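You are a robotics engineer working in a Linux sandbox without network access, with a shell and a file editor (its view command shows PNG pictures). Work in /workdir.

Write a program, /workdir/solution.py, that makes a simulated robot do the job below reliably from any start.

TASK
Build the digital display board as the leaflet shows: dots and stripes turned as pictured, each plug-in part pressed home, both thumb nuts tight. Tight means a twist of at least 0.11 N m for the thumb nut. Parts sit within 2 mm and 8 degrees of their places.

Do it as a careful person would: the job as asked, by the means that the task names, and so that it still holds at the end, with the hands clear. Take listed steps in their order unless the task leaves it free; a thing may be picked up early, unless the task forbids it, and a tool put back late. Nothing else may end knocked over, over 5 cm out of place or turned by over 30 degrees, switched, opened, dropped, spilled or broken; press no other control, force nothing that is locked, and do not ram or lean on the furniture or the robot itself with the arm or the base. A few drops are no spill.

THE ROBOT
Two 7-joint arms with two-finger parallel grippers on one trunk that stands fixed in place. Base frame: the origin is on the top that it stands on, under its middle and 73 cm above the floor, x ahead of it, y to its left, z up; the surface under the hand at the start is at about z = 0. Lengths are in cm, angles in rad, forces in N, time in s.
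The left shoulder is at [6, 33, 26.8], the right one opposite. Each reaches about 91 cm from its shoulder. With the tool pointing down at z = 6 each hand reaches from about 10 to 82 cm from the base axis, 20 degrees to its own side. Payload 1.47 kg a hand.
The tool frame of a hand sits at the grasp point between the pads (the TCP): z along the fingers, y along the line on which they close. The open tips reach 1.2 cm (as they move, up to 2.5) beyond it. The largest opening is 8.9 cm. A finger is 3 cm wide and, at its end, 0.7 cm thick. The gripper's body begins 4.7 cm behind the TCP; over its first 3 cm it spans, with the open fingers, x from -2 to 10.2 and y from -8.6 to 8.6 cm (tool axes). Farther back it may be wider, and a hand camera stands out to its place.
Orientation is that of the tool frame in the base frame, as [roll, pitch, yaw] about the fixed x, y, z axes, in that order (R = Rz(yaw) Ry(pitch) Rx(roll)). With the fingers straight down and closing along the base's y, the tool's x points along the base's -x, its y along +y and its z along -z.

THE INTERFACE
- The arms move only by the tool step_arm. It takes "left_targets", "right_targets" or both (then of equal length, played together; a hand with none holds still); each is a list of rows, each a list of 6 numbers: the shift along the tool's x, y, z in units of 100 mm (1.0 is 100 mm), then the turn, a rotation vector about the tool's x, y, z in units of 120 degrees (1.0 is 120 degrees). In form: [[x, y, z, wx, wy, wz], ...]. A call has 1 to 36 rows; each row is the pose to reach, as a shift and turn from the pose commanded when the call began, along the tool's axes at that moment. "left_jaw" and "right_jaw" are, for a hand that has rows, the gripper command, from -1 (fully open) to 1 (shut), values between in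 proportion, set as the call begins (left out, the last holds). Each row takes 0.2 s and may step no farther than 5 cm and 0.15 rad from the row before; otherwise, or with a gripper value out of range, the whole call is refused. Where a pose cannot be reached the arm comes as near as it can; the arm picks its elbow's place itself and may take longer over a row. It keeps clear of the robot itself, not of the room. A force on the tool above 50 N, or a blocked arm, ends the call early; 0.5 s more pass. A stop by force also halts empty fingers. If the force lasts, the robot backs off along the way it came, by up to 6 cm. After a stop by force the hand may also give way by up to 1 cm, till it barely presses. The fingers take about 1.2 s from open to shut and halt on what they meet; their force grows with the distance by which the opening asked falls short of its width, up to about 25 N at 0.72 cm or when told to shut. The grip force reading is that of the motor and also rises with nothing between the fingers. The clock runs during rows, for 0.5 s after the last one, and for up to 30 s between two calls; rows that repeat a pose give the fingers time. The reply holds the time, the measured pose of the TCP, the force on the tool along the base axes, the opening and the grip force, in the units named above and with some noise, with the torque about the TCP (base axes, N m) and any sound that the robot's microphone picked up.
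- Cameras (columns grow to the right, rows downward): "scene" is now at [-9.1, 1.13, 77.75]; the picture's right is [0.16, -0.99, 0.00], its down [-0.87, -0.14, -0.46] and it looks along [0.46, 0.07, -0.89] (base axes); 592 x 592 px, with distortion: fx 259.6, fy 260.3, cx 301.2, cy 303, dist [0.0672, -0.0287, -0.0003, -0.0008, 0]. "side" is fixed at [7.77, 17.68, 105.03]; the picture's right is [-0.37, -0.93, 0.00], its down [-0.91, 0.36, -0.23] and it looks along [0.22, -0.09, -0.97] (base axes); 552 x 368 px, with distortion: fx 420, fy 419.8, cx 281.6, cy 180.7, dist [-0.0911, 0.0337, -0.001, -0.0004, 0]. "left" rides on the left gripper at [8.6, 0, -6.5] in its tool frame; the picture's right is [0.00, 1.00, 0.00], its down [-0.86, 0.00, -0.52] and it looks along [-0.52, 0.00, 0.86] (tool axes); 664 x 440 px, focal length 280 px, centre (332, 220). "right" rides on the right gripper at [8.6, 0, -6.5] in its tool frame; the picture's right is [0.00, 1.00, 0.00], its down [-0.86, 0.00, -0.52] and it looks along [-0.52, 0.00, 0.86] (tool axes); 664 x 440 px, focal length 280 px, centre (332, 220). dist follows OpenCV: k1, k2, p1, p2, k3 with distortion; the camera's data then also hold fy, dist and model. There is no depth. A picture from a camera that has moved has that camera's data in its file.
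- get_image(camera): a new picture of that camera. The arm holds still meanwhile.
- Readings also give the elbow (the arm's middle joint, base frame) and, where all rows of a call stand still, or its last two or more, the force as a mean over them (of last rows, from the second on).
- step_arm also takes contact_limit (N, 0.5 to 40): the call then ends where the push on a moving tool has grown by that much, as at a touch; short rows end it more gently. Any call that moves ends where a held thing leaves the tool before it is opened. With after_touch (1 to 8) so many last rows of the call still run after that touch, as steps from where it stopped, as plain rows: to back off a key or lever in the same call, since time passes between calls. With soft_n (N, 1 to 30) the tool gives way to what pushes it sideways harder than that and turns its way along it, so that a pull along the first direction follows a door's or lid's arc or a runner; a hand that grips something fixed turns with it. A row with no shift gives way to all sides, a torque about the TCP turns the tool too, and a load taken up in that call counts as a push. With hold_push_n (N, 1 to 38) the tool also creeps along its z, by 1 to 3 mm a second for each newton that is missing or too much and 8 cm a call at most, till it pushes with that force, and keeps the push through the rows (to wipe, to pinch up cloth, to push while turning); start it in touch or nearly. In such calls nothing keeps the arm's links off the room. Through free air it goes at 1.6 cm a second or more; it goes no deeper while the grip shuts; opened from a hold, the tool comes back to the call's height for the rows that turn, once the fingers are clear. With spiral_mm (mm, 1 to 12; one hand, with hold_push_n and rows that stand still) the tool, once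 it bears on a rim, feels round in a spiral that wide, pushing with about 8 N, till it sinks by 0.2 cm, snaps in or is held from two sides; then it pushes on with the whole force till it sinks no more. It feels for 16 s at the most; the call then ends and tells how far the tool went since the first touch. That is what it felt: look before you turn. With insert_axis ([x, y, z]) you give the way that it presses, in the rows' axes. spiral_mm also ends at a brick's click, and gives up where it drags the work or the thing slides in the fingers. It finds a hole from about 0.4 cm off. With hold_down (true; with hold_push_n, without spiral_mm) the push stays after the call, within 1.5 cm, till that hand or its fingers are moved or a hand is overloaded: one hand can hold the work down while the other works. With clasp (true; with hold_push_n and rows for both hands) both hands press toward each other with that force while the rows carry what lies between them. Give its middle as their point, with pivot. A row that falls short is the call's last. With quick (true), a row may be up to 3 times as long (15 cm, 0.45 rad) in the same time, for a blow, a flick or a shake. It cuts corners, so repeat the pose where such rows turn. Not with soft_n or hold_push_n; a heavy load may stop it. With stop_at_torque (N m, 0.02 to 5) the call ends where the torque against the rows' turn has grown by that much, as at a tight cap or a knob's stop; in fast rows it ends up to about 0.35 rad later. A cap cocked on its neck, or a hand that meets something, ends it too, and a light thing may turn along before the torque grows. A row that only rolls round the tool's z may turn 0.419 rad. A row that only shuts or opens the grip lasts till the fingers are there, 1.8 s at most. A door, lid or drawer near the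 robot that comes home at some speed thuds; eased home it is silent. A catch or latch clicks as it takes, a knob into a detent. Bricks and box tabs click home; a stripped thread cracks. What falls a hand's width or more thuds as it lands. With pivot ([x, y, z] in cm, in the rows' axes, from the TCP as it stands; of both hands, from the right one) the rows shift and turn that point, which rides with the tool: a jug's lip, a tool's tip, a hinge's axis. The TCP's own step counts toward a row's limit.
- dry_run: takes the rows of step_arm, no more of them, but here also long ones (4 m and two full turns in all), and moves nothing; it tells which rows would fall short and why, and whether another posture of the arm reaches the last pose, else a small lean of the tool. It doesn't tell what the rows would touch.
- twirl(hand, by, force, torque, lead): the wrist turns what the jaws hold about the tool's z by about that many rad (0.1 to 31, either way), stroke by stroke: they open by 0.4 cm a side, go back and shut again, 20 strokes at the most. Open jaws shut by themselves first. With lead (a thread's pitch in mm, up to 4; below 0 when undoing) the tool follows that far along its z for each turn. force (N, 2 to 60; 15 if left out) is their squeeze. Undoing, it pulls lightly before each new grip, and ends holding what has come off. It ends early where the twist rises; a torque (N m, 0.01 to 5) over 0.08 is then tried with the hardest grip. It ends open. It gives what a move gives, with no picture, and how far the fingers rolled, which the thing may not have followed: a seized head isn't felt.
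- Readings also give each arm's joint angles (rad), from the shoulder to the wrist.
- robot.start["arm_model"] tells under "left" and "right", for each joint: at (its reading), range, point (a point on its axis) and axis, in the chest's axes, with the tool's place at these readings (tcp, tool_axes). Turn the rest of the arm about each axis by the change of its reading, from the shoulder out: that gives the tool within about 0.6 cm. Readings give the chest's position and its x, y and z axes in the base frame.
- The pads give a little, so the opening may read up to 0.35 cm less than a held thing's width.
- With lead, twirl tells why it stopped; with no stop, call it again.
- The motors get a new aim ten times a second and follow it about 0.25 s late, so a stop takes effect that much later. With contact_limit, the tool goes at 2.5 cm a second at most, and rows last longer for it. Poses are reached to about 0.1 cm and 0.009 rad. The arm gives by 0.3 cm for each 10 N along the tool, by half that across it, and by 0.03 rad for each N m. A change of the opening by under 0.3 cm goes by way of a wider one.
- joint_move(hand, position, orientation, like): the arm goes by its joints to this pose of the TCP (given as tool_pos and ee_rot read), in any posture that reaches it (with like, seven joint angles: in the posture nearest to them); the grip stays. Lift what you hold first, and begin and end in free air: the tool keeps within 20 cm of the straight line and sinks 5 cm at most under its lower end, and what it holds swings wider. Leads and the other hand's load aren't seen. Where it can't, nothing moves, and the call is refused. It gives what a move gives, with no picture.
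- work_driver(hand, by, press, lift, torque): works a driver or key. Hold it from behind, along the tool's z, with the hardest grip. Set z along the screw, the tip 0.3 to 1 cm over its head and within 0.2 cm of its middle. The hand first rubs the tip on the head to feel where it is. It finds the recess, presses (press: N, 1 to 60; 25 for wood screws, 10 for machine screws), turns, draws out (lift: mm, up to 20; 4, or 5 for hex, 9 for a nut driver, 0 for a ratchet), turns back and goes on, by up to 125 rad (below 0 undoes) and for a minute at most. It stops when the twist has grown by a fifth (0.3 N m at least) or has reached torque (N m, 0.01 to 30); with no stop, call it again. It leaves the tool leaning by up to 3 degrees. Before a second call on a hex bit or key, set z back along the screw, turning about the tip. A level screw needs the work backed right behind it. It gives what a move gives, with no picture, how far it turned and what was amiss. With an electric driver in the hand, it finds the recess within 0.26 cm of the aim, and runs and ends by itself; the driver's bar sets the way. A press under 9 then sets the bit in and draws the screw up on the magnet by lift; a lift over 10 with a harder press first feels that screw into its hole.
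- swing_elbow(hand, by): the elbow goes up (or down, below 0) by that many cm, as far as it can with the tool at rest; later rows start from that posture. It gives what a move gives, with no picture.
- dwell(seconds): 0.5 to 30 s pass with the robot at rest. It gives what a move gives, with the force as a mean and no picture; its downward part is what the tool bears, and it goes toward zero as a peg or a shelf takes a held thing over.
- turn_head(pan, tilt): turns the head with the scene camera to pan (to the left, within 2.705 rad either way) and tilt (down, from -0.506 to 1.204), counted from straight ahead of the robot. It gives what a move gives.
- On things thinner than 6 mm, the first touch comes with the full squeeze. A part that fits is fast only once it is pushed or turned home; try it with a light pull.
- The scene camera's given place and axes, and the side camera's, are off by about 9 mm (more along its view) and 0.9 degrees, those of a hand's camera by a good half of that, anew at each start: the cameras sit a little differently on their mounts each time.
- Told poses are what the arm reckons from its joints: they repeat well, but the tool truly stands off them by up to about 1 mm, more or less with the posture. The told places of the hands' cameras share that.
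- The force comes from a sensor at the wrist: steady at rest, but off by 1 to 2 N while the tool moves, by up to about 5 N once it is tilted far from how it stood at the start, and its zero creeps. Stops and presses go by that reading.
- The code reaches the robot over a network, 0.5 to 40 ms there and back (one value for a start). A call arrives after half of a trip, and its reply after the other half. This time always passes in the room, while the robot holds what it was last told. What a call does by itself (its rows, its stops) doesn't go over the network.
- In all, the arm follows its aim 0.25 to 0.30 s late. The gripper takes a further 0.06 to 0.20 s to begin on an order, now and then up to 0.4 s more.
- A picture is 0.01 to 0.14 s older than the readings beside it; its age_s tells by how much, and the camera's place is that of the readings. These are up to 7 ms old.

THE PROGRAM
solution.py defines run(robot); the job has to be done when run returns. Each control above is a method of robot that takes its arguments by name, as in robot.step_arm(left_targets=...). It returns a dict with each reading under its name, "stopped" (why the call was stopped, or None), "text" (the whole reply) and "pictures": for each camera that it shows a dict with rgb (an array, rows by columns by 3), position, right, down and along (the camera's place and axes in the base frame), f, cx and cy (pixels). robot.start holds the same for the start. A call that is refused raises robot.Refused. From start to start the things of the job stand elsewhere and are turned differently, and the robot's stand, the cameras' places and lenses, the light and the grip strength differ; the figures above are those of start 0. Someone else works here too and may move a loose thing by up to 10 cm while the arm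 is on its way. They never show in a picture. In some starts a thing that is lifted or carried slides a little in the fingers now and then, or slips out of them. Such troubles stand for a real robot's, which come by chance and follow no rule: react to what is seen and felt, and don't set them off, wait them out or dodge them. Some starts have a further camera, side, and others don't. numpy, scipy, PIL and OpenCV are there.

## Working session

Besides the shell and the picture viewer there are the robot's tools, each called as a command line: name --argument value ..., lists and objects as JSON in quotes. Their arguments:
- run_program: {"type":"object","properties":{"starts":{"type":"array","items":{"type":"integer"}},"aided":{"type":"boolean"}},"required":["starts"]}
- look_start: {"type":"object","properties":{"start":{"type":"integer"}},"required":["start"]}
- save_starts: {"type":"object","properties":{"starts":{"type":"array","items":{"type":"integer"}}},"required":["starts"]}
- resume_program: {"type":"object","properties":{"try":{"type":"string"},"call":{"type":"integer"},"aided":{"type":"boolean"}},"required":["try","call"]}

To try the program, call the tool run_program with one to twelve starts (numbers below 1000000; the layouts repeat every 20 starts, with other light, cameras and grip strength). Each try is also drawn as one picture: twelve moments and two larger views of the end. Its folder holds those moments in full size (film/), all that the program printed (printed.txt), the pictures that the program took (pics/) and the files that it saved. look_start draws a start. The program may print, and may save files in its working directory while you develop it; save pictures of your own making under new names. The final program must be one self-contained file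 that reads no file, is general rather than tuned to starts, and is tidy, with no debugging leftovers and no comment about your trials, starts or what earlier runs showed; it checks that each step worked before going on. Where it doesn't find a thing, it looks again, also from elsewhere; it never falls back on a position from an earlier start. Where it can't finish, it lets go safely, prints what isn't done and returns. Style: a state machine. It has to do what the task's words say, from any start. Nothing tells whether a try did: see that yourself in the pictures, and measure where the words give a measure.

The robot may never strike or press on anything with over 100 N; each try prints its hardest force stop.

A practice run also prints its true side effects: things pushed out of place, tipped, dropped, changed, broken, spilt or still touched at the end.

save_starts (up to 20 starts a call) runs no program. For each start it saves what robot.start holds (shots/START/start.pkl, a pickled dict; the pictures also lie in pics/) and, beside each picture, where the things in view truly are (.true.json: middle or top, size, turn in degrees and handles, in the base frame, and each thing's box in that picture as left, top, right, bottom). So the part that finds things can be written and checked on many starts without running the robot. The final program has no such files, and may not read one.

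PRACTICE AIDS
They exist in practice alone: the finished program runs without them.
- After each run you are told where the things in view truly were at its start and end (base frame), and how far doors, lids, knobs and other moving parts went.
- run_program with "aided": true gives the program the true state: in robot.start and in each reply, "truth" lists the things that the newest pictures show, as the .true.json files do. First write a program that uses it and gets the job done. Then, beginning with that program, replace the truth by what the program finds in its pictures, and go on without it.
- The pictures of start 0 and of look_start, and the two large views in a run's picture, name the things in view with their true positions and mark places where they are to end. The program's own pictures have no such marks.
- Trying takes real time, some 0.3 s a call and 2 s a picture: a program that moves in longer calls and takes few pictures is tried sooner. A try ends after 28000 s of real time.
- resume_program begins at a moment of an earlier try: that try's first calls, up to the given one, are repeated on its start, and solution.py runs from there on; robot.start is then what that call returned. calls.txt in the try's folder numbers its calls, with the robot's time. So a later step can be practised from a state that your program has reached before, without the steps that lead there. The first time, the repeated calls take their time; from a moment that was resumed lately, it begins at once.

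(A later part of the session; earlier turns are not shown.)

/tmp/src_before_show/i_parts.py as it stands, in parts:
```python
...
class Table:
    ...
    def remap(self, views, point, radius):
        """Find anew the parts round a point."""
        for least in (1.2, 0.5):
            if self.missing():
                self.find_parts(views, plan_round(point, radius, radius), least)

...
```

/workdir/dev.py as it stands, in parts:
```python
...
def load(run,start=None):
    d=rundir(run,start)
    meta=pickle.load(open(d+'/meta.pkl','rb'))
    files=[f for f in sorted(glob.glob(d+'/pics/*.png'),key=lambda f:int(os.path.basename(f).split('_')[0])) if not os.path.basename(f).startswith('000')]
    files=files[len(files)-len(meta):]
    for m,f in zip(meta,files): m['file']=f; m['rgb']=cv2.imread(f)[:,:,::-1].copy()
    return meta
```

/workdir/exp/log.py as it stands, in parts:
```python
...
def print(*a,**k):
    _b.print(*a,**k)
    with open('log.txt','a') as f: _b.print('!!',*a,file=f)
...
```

View /workdir/v/ends.png

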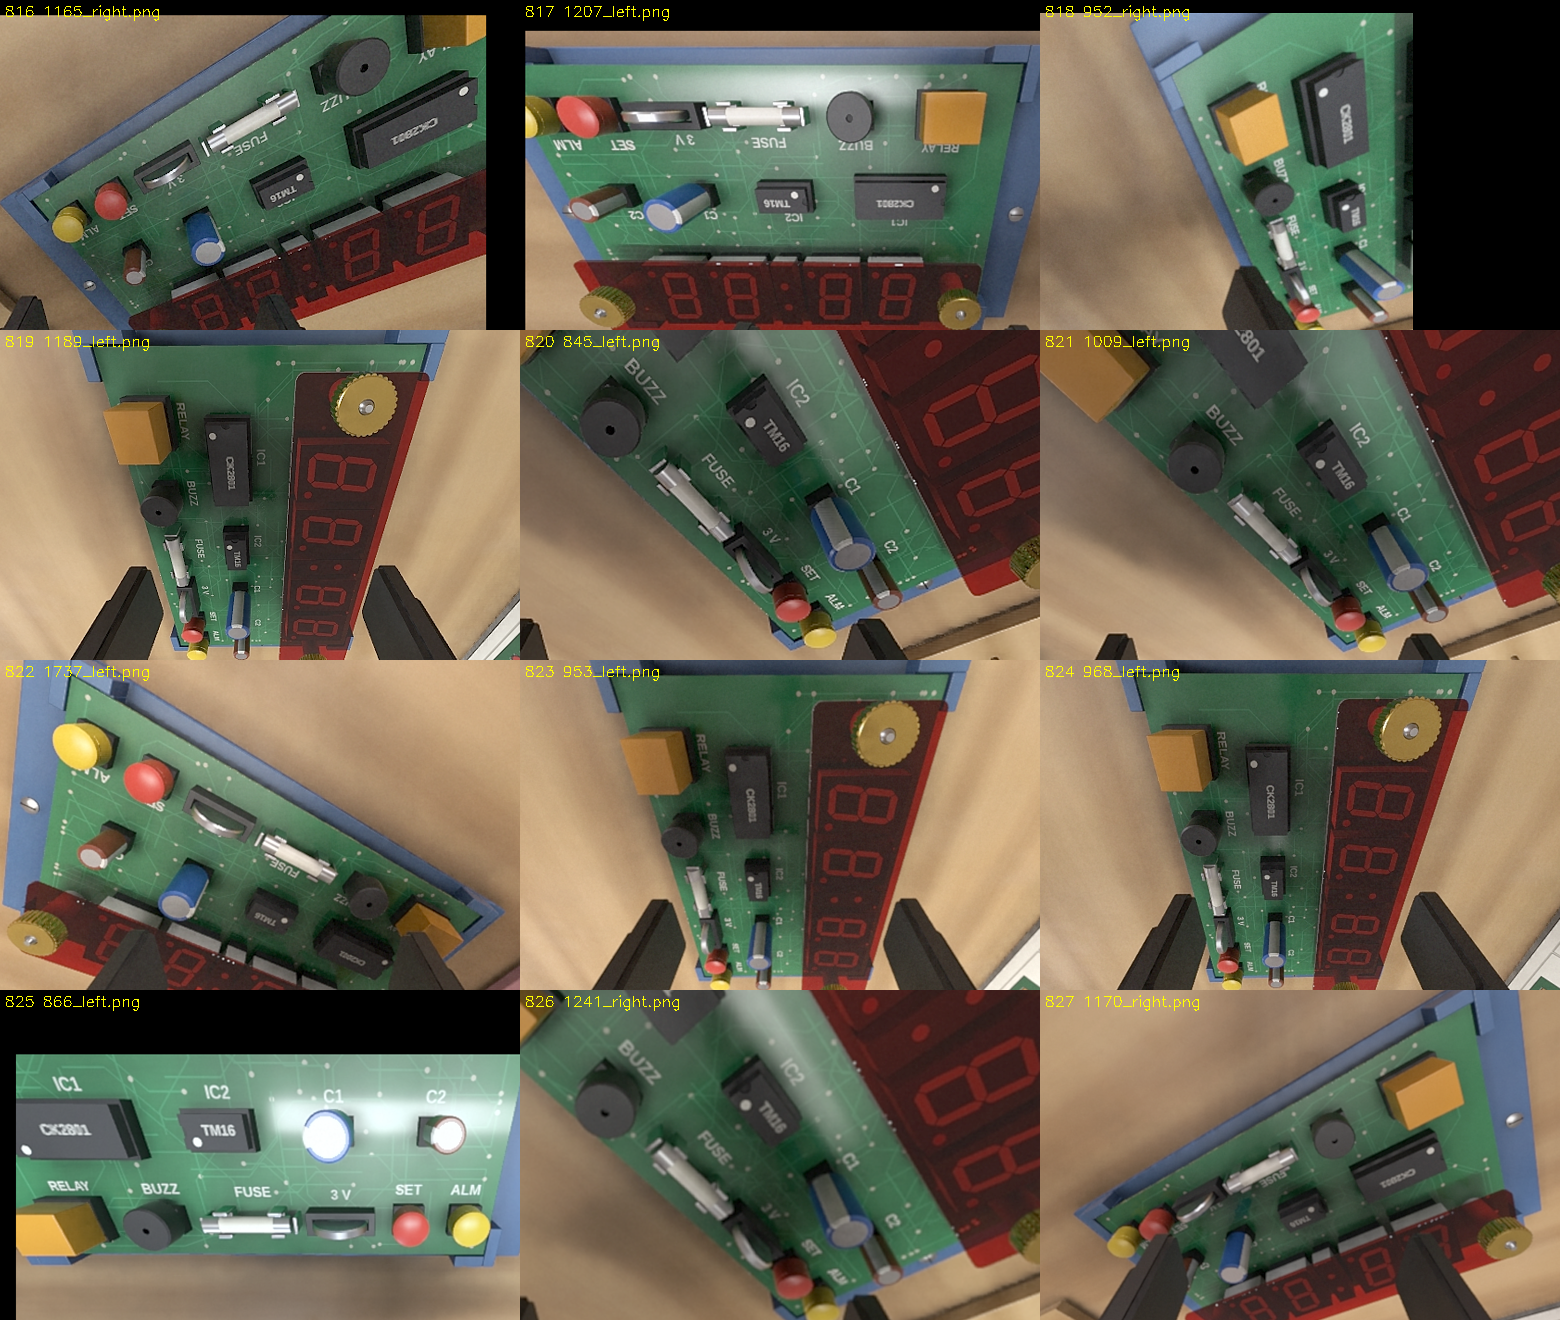

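```bash
cd /workdir && cmp solution.py runs/054_start820/solution.py && echo same; grep -i twirl runs/054_start822/calls.txt runs/054_start825/calls.txt runs/054_start827/calls.txt | cut -c1-330; python3 - <<'E'
import cv2,glob
print(cv2.imread('/workdir/runs/054_start820/film.png').shape, cv2.imread(glob.glob('/workdir/runs/054_start820/film/11_*')[0]).shape)
E
grep -n "twirl" solution.py; grep -nE "open\(|pickle|truth|import " solution.py | head -20
```

```text
same
runs/054_start822/calls.txt:1551 2539.4 s twirl
runs/054_start822/calls.txt:1553 2617.5 s twirl
runs/054_start822/calls.txt:1588 2738.0 s twirl
runs/054_start822/calls.txt:1590 2798.7 s twirl
runs/054_start822/calls.txt:1592 2822.1 s twirl
runs/054_start825/calls.txt:731 1296.4 s twirl
runs/054_start825/calls.txt:733 1358.0 s twirl
runs/054_start825/calls.txt:735 1420.3 s twirl
runs/054_start825/calls.txt:758 1530.3 s twirl
runs/054_start825/calls.txt:760 1607.7 s twirl
runs/054_start827/calls.txt:935 1619.3 s twirl
runs/054_start827/calls.txt:937 1690.1 s twirl
runs/054_start827/calls.txt:939 1722.8 s twirl
runs/054_start827/calls.txt:1072 1997.4 s twirl
runs/054_start827/calls.txt:1074 2058.0 s twirl
runs/054_start827/calls.txt:1076 2093.8 s twirl
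(1000, 1280, 3) (400, 640, 3)
3048:            reply = self.rig.call("twirl", hand=arm.name, by=31, lead=10 * THREAD_PITCH, torque=NUT_TORQUE)
8:import re
9:import warnings
10:from contextlib import suppress
11:from dataclasses import dataclass, replace
12:from enum import Enum, auto
13:from itertools import product
15:import cv2
16:import numpy as np
17:from scipy.spatial import ConvexHull
18:from scipy.spatial.distance import cdist
19:from scipy.spatial.transform import Rotation
```

View /workdir/runs/054_start820/film.png

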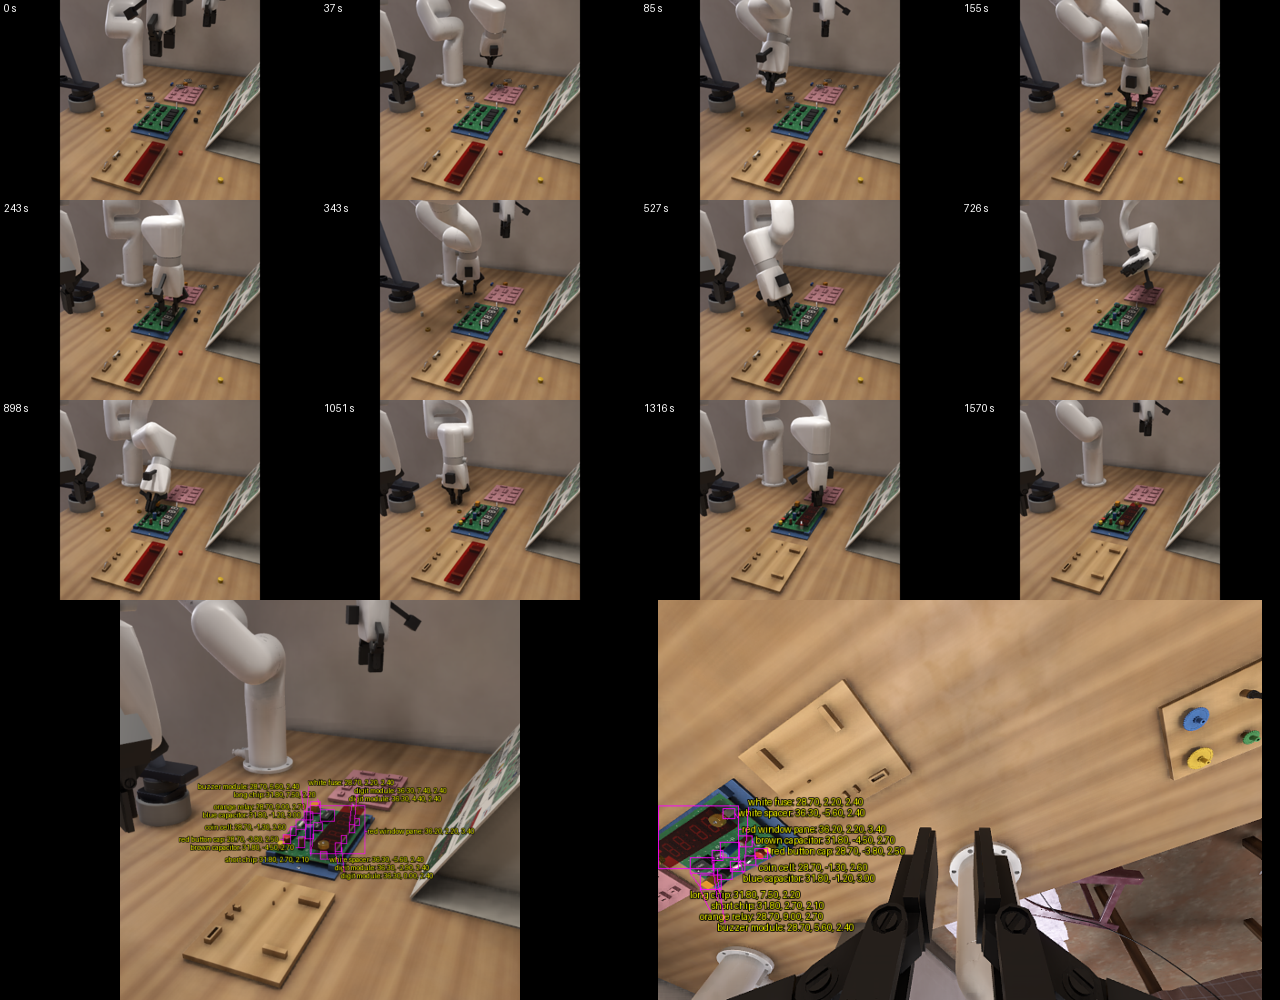

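```bash
cd /workdir && sed -n 3036,3123p solution.py; grep -n "NUT_TORQUE =" solution.py; python3 - <<'E'
import cv2,glob,os,json,numpy as np
B={816:(26.3,-7.8),817:(36.3,2.2),818:(36.3,-7.7),819:(36.3,-7.8),820:(36.3,2.2),821:(31.3,-2.8),822:(26.3,-7.8),823:(36.3,-7.8),824:(36.3,-2.8),825:(36.3,2.2),826:(36.3,-2.7),827:(26.3,-7.7)}
tiles=[]
for s,(bx,by) in B.items():
    d=f'runs/054_start{s}'
    last=max(int(l.split()[0]) for l in open(d+'/calls.txt') if 'twirl' in l)
    fs=sorted(glob.glob(d+'/pics/*.png'),key=lambda f:int(os.path.basename(f).split('_')[0]))
    fs=[f for f in fs if f.endswith(('left.png','right.png'))][-12:]
    for side in (1,-1):
        P=np.array([bx,by+7.9*side,3.9]); best=None
        for f in fs:
            j=json.load(open(f[:-4]+'.json'))
            p=P-np.array(j['position']); z=p@np.array(j['along'])
            if z<3: continue
            u=j['cx']+j['f']*(p@np.array(j['right']))/z; v=j['cy']+j['f']*(p@np.array(j['down']))/z
            if not(15<u<649 and 15<v<425): continue
            r=int(2.2*j['f']/z); im=cv2.imread(f); k=95/r
            t=cv2.warpAffine(im,np.array([[k,0,95-k*u],[0,k,95-k*v]]),(190,190),flags=cv2.INTER_CUBIC)
            h=cv2.cvtColor(t,cv2.COLOR_BGR2HSV)[55:135,55:135]
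            sc=((h[...,0]>17)&(h[...,0]<32)&(h[...,1]>120)).mean()*min(1,r/35)
            if best is None or sc>best[0]: best=(sc,t,f)
        t=best[1] if best else np.zeros((190,190,3),np.uint8)
        t=(255*(t/255)**0.75).astype(np.uint8)
        cv2.putText(t,f"{s} {'L' if side>0 else 'R'} "+(os.path.basename(best[2])[:-4] if best else 'none'),(3,14),0,.45,(0,255,255),1); tiles.append(t)
cv2.imwrite('v/nuts054.png',np.vstack([np.hstack(tiles[i:i+6]) for i in range(0,24,6)]))
E
```

```text
        options = [(arm.reach_cost(tool(side)) + (arm is not self.rig.busy), arm, side) for arm in self.arms for side in range(0, 360, 45)]
        _, arm, side = min(options, key=lambda option: option[0])
        self.use(arm).approach(shifted(tool(side), HOVER * Z), [tool(side)], width + 1.0)
        view = arm.look()
        self.check_board([view])
        if table.track(nut, table.board @ place(foot), view, []) is None:
            raise Trouble("the nut does not show on its stud")
        for _ in range(5):
            T = tool(heading(arm.pose[:3, 0]))
            arm.glide(T, step=0.3, rest=1, contact_limit=5)
            if np.linalg.norm(arm.pose[:3, 3] - T[:3, 3]) > 0.3:
                raise Trouble("the fingers met something beside the nut")
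            reply = self.rig.call("twirl", hand=arm.name, by=31, lead=10 * THREAD_PITCH, torque=NUT_TORQUE)
            arm.aim = arm.pose
            rolled = re.search(r"fingers rolled: (-?[\d.]+)", reply["text"])
            foot = max(TIGHT_NUT, foot - (abs(float(rolled[1])) if rolled else 0) * THREAD_PITCH / (2 * np.pi))
            nut.pose = table.board @ place(foot)
            if reply["stopped"]:
                break
        else:
            nut.flip()
            raise Trouble("the nut spins without taking the thread, so it is to be turned over")
        arm.glide(shifted(arm.aim, 3 * Z), step=0.7, rest=1)
        view = arm.look()
        self.check_board([view])
        table.loose.remove(nut)
        if "torque" not in reply["stopped"] or not table.shows([view], nut.kind, table.board @ place(TIGHT_NUT)):
            table.loose.append(nut)
            raise Trouble(f"the nut is not tight yet ({reply['stopped']})")
        table.seated[seat] = place(TIGHT_NUT)
        return State.CHOOSE

    def on_final_check(self):
        """Look over the board once more. A part in the open that doesn't show in its seat is checked again."""
        table = self.table
        views = self.look_at(apply(table.board, [0, -2.5, SOCKET_TOP]))
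        self.check_board(views)
        for seat in SEATS:
            if seat not in self.checked and seat.place[1, 3] < 0:
                self.checked.add(seat)
                del table.seated[seat]
                shown = table.shows(views, seat.kind, self.place_of(seat))
                if not shown or seat.kind.striped:
                    self.seat, self.snapped, self.pressed = seat, False, False
                    return State.ALIGN if shown else State.VERIFY
                table.seated[seat] = seat.place
        return State.FINISH

    # -- when something goes wrong, and at the end

    def on_recover(self):
        """Put down what is held and get clear, then take stock."""
        arm = self.rig.busy
        if arm and arm.other.out and arm.other.parked is not None:
            self.park(arm.other)
        self.rig.call("dwell", seconds=1.5)
        if arm and arm.held:
            self.put_downs += 1 if arm.holds(arm.held_width) else MOST_PUT_DOWNS + 1
            planner = Planner(self.rig, self.table, self.part)
            onward = self.put_downs <= MOST_PUT_DOWNS and planner.carry_on(self.move, None)
            if onward:
                self.move = onward
                return State.SET_DOWN
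            self.hints.append(empty_hand(arm, planner))
        if arm:
            arm.aim = arm.pose
            if arm.headroom(arm.pose) < -0.2:
                let_go(arm, rise=1.5)
            arm.rise()
        if self.setbacks >= MOST_SETBACKS:
            return State.FINISH
        return State.FIND_BOARD if not self.table else State.CALIBRATE if len(self.board_views) < 2 else State.CHOOSE

    def on_finish(self):
        left = [seat.label for seat in SEATS if not self.table or seat not in self.table.seated]
        print("Not done: " + ", ".join(left) if left else "The board is built.")
        arm = self.rig.busy
        if arm and arm.held:
            let_go(arm)
        if arm:
            self.park(arm)
        return State.DONE


def run(robot):
    cv2.setNumThreads(1)
    warnings.filterwarnings("ignore", "Gimbal lock")
    Job(robot).run()
```

View /workdir/v/nuts054.png

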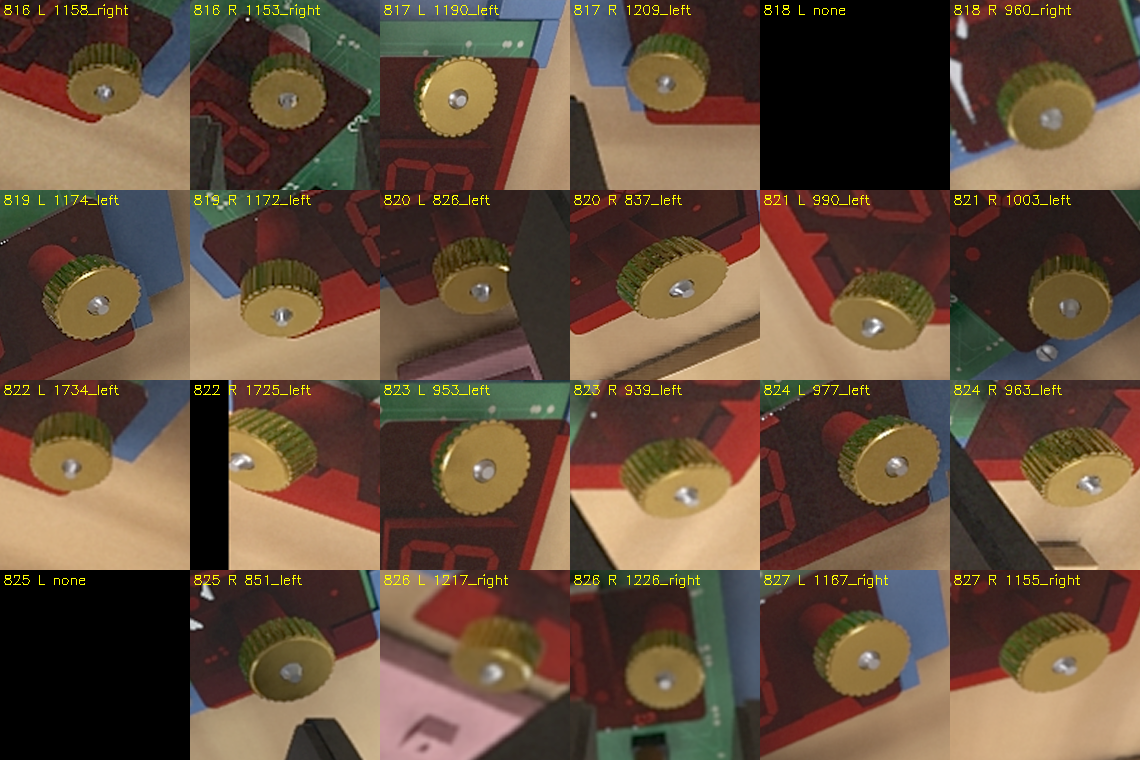

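```bash
cd /workdir && grep -n "NUT_TORQUE" solution.py; python3 - <<'E'
import cv2,glob,os,json,numpy as np
B={818:(36.3,-7.7),825:(36.3,2.2),820:(36.3,2.2),827:(26.3,-7.7)}
rows=[]
for s,(bx,by) in B.items():
    d=f'runs/054_start{s}'
    fs=sorted(glob.glob(d+'/pics/*.png'),key=lambda f:int(os.path.basename(f).split('_')[0]))
    fs=[f for f in fs if f.endswith(('left.png','right.png'))][-70:]
    P=np.array([bx,by+7.9,3.4]); ts=[]
    for f in fs:
        j=json.load(open(f[:-4]+'.json'))
        p=P-np.array(j['position']); z=p@np.array(j['along'])
        if z<3: continue
        u=j['cx']+j['f']*(p@np.array(j['right']))/z; v=j['cy']+j['f']*(p@np.array(j['down']))/z
        if not(15<u<649 and 15<v<425): continue
        r=int(2.4*j['f']/z); im=cv2.imread(f); k=95/r
        t=cv2.warpAffine(im,np.array([[k,0,95-k*u],[0,k,95-k*v]]),(190,190),flags=cv2.INTER_CUBIC)
        t=(255*(t/255)**0.7).astype(np.uint8)
        cv2.putText(t,f"{s} L "+os.path.basename(f)[:-4],(3,14),0,.45,(0,255,255),1); ts.append(t)
    idx=np.unique(np.linspace(0,len(ts)-1,7).round().astype(int)); ts=[ts[i] for i in idx]
    while len(ts)<7: ts.append(np.zeros((190,190,3),np.uint8))
    rows.append(np.hstack(ts))
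cv2.imwrite('v/nuts054b.png',np.vstack(rows))
E
```

```text
2557:NUT_TORQUE, THREAD_PITCH = 0.16, 0.07
3048:            reply = self.rig.call("twirl", hand=arm.name, by=31, lead=10 * THREAD_PITCH, torque=NUT_TORQUE)
```

View /workdir/v/nuts054b.png

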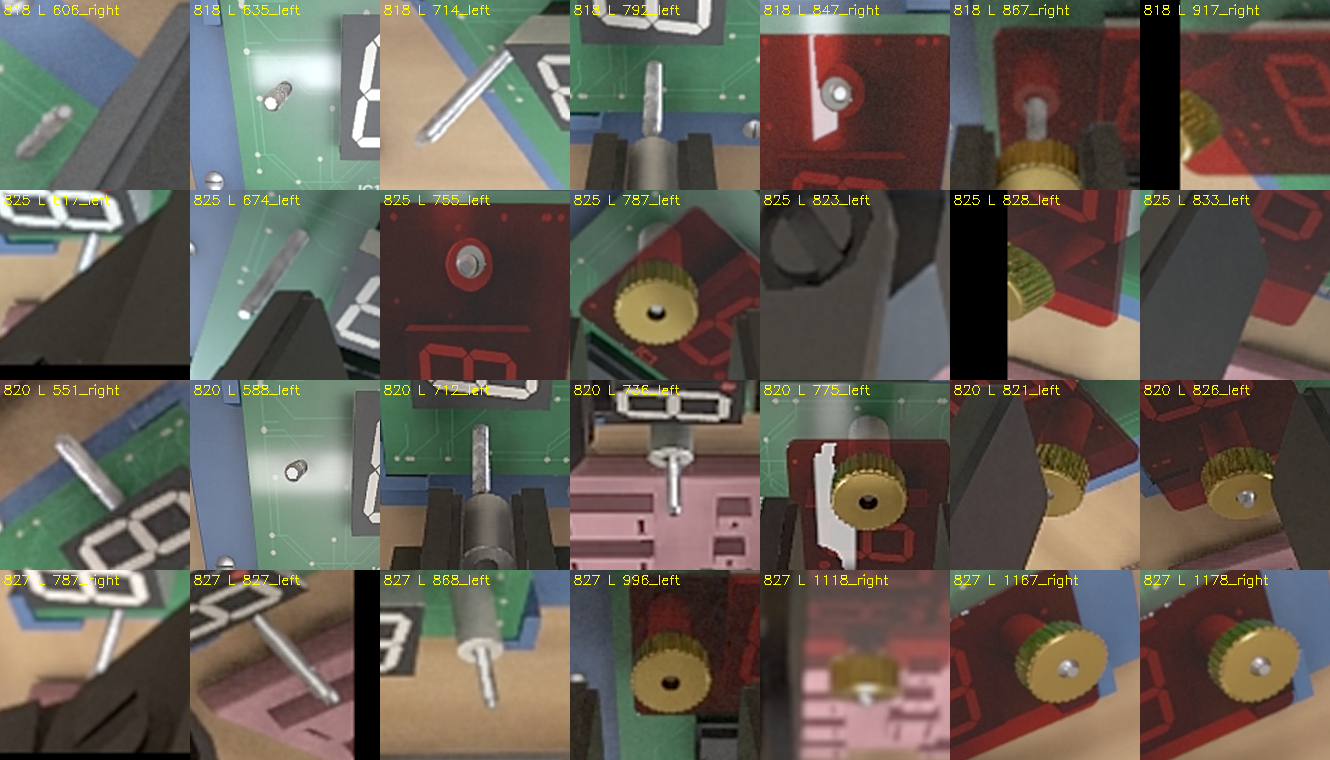

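```bash
cd /workdir && grep -n -i "fuse" solution.py | cut -c1-190 | head -30; ls runs/054_start819/pics | grep -v json | tail -12; ls runs/054_start819/pics | grep -i true | head; python3 - <<'E'
import cv2,glob,os,json,numpy as np
s=819; d=f'runs/054_start{s}'
fs=sorted(glob.glob(d+'/pics/*.png'),key=lambda f:int(os.path.basename(f).split('_')[0]))
fs=[f for f in fs if f.endswith(('left.png','right.png'))][-60:]
P=np.array([28.7,-7.8,2.4]); ts=[]
for f in fs:
    j=json.load(open(f[:-4]+'.json'))
    pos=np.array(j['position']); p=P-pos; z=p@np.array(j['along'])
    if z<3: continue
    u=j['cx']+j['f']*(p@np.array(j['right']))/z; v=j['cy']+j['f']*(p@np.array(j['down']))/z
    if not(40<u<624 and 40<v<400): continue
    # rectify on the plane z=2.4, 100 px per cm; picture right = -y, down = -x
    yy,xx=np.meshgrid(-7.8+2.2-np.arange(440)/100,28.7+1.0-np.arange(200)/100)
    Q=np.stack([xx,yy,np.full_like(xx,2.4)],-1)-pos; Z=Q@np.array(j['along'])
    t=cv2.remap(cv2.imread(f),(j['cx']+j['f']*(Q@np.array(j['right']))/Z).astype('f4'),(j['cy']+j['f']*(Q@np.array(j['down']))/Z).astype('f4'),cv2.INTER_CUBIC)
    t=(255*(t/255)**0.8).astype(np.uint8)
    cv2.putText(t,os.path.basename(f)[:-4]+f" dy{pos[1]+7.8:.0f} dx{pos[0]-28.7:.0f} z{z:.0f}",(3,14),0,.45,(0,255,255),1); ts.append((abs(pos[1]+7.8),t))
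ts=[t for _,t in sorted(ts,key=lambda a:a[0])[:12]]
while len(ts)%3: ts.append(np.zeros_like(ts[0]))
cv2.imwrite('v/fuse819.png',np.vstack([np.hstack(ts[i:i+3]) for i in range(0,len(ts),3)]))
E
```

```text
447:    Kind("fuse", (0.62, 0.62, 3.2), [disc(0.62, 0.6, "metal", n=12), disc(0.58, 2.0, "white", z=0.6, n=12),
484:    seat("fuse", "fuse", 0.1, -4.3, 2.4, rot(Y, 90) @ rot(Z, 90), entry=0.5),
494:         "fuse": lying("fuse", 0.45, -4.8, 2, rot(Y, 90) @ rot(Z, 90)),
1370:                except self.rig.robot.Refused:
936_right.png
941_right.png
950_right.png
952_right.png
956_right.png
962_right.png
968_right.png
978_left.png
980_left.png
984_left.png
990_left.png
997_left.png
```

View /workdir/v/fuse819.png

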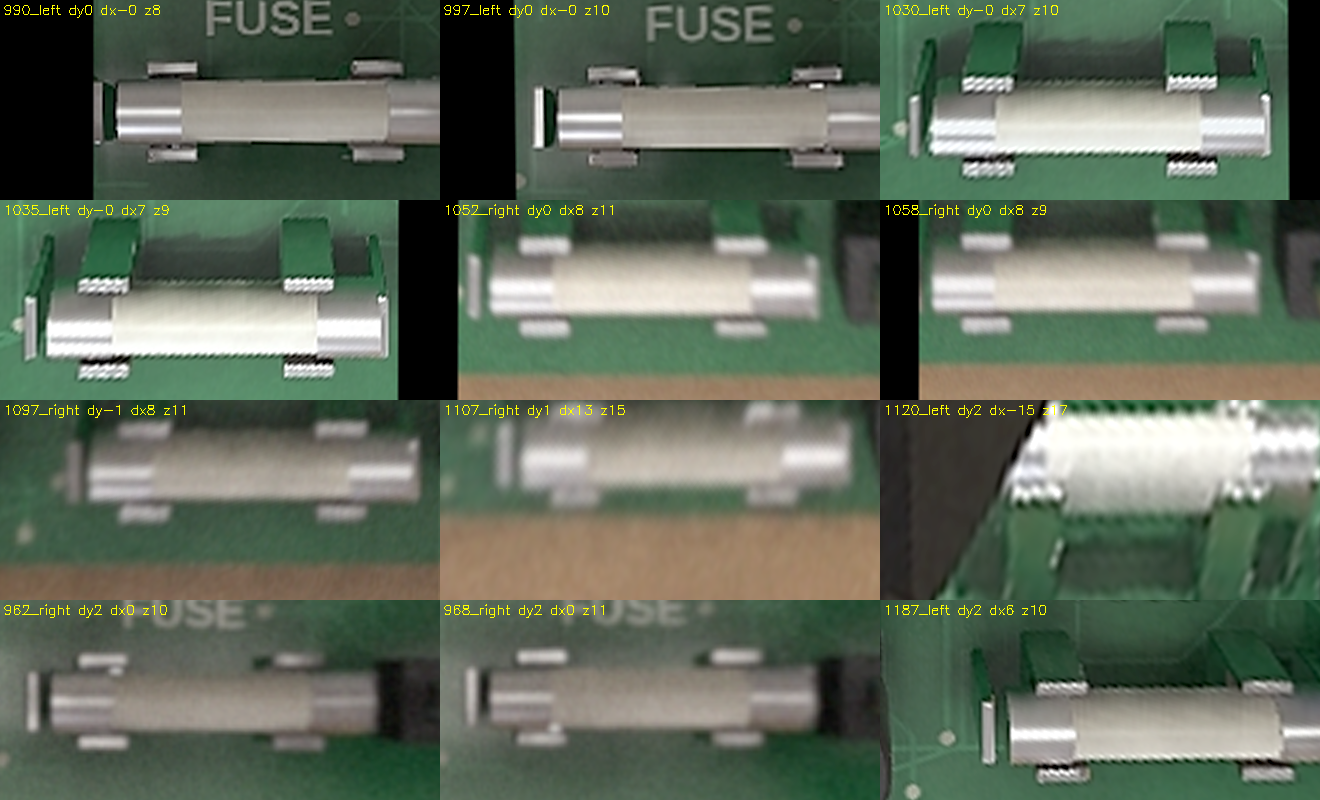

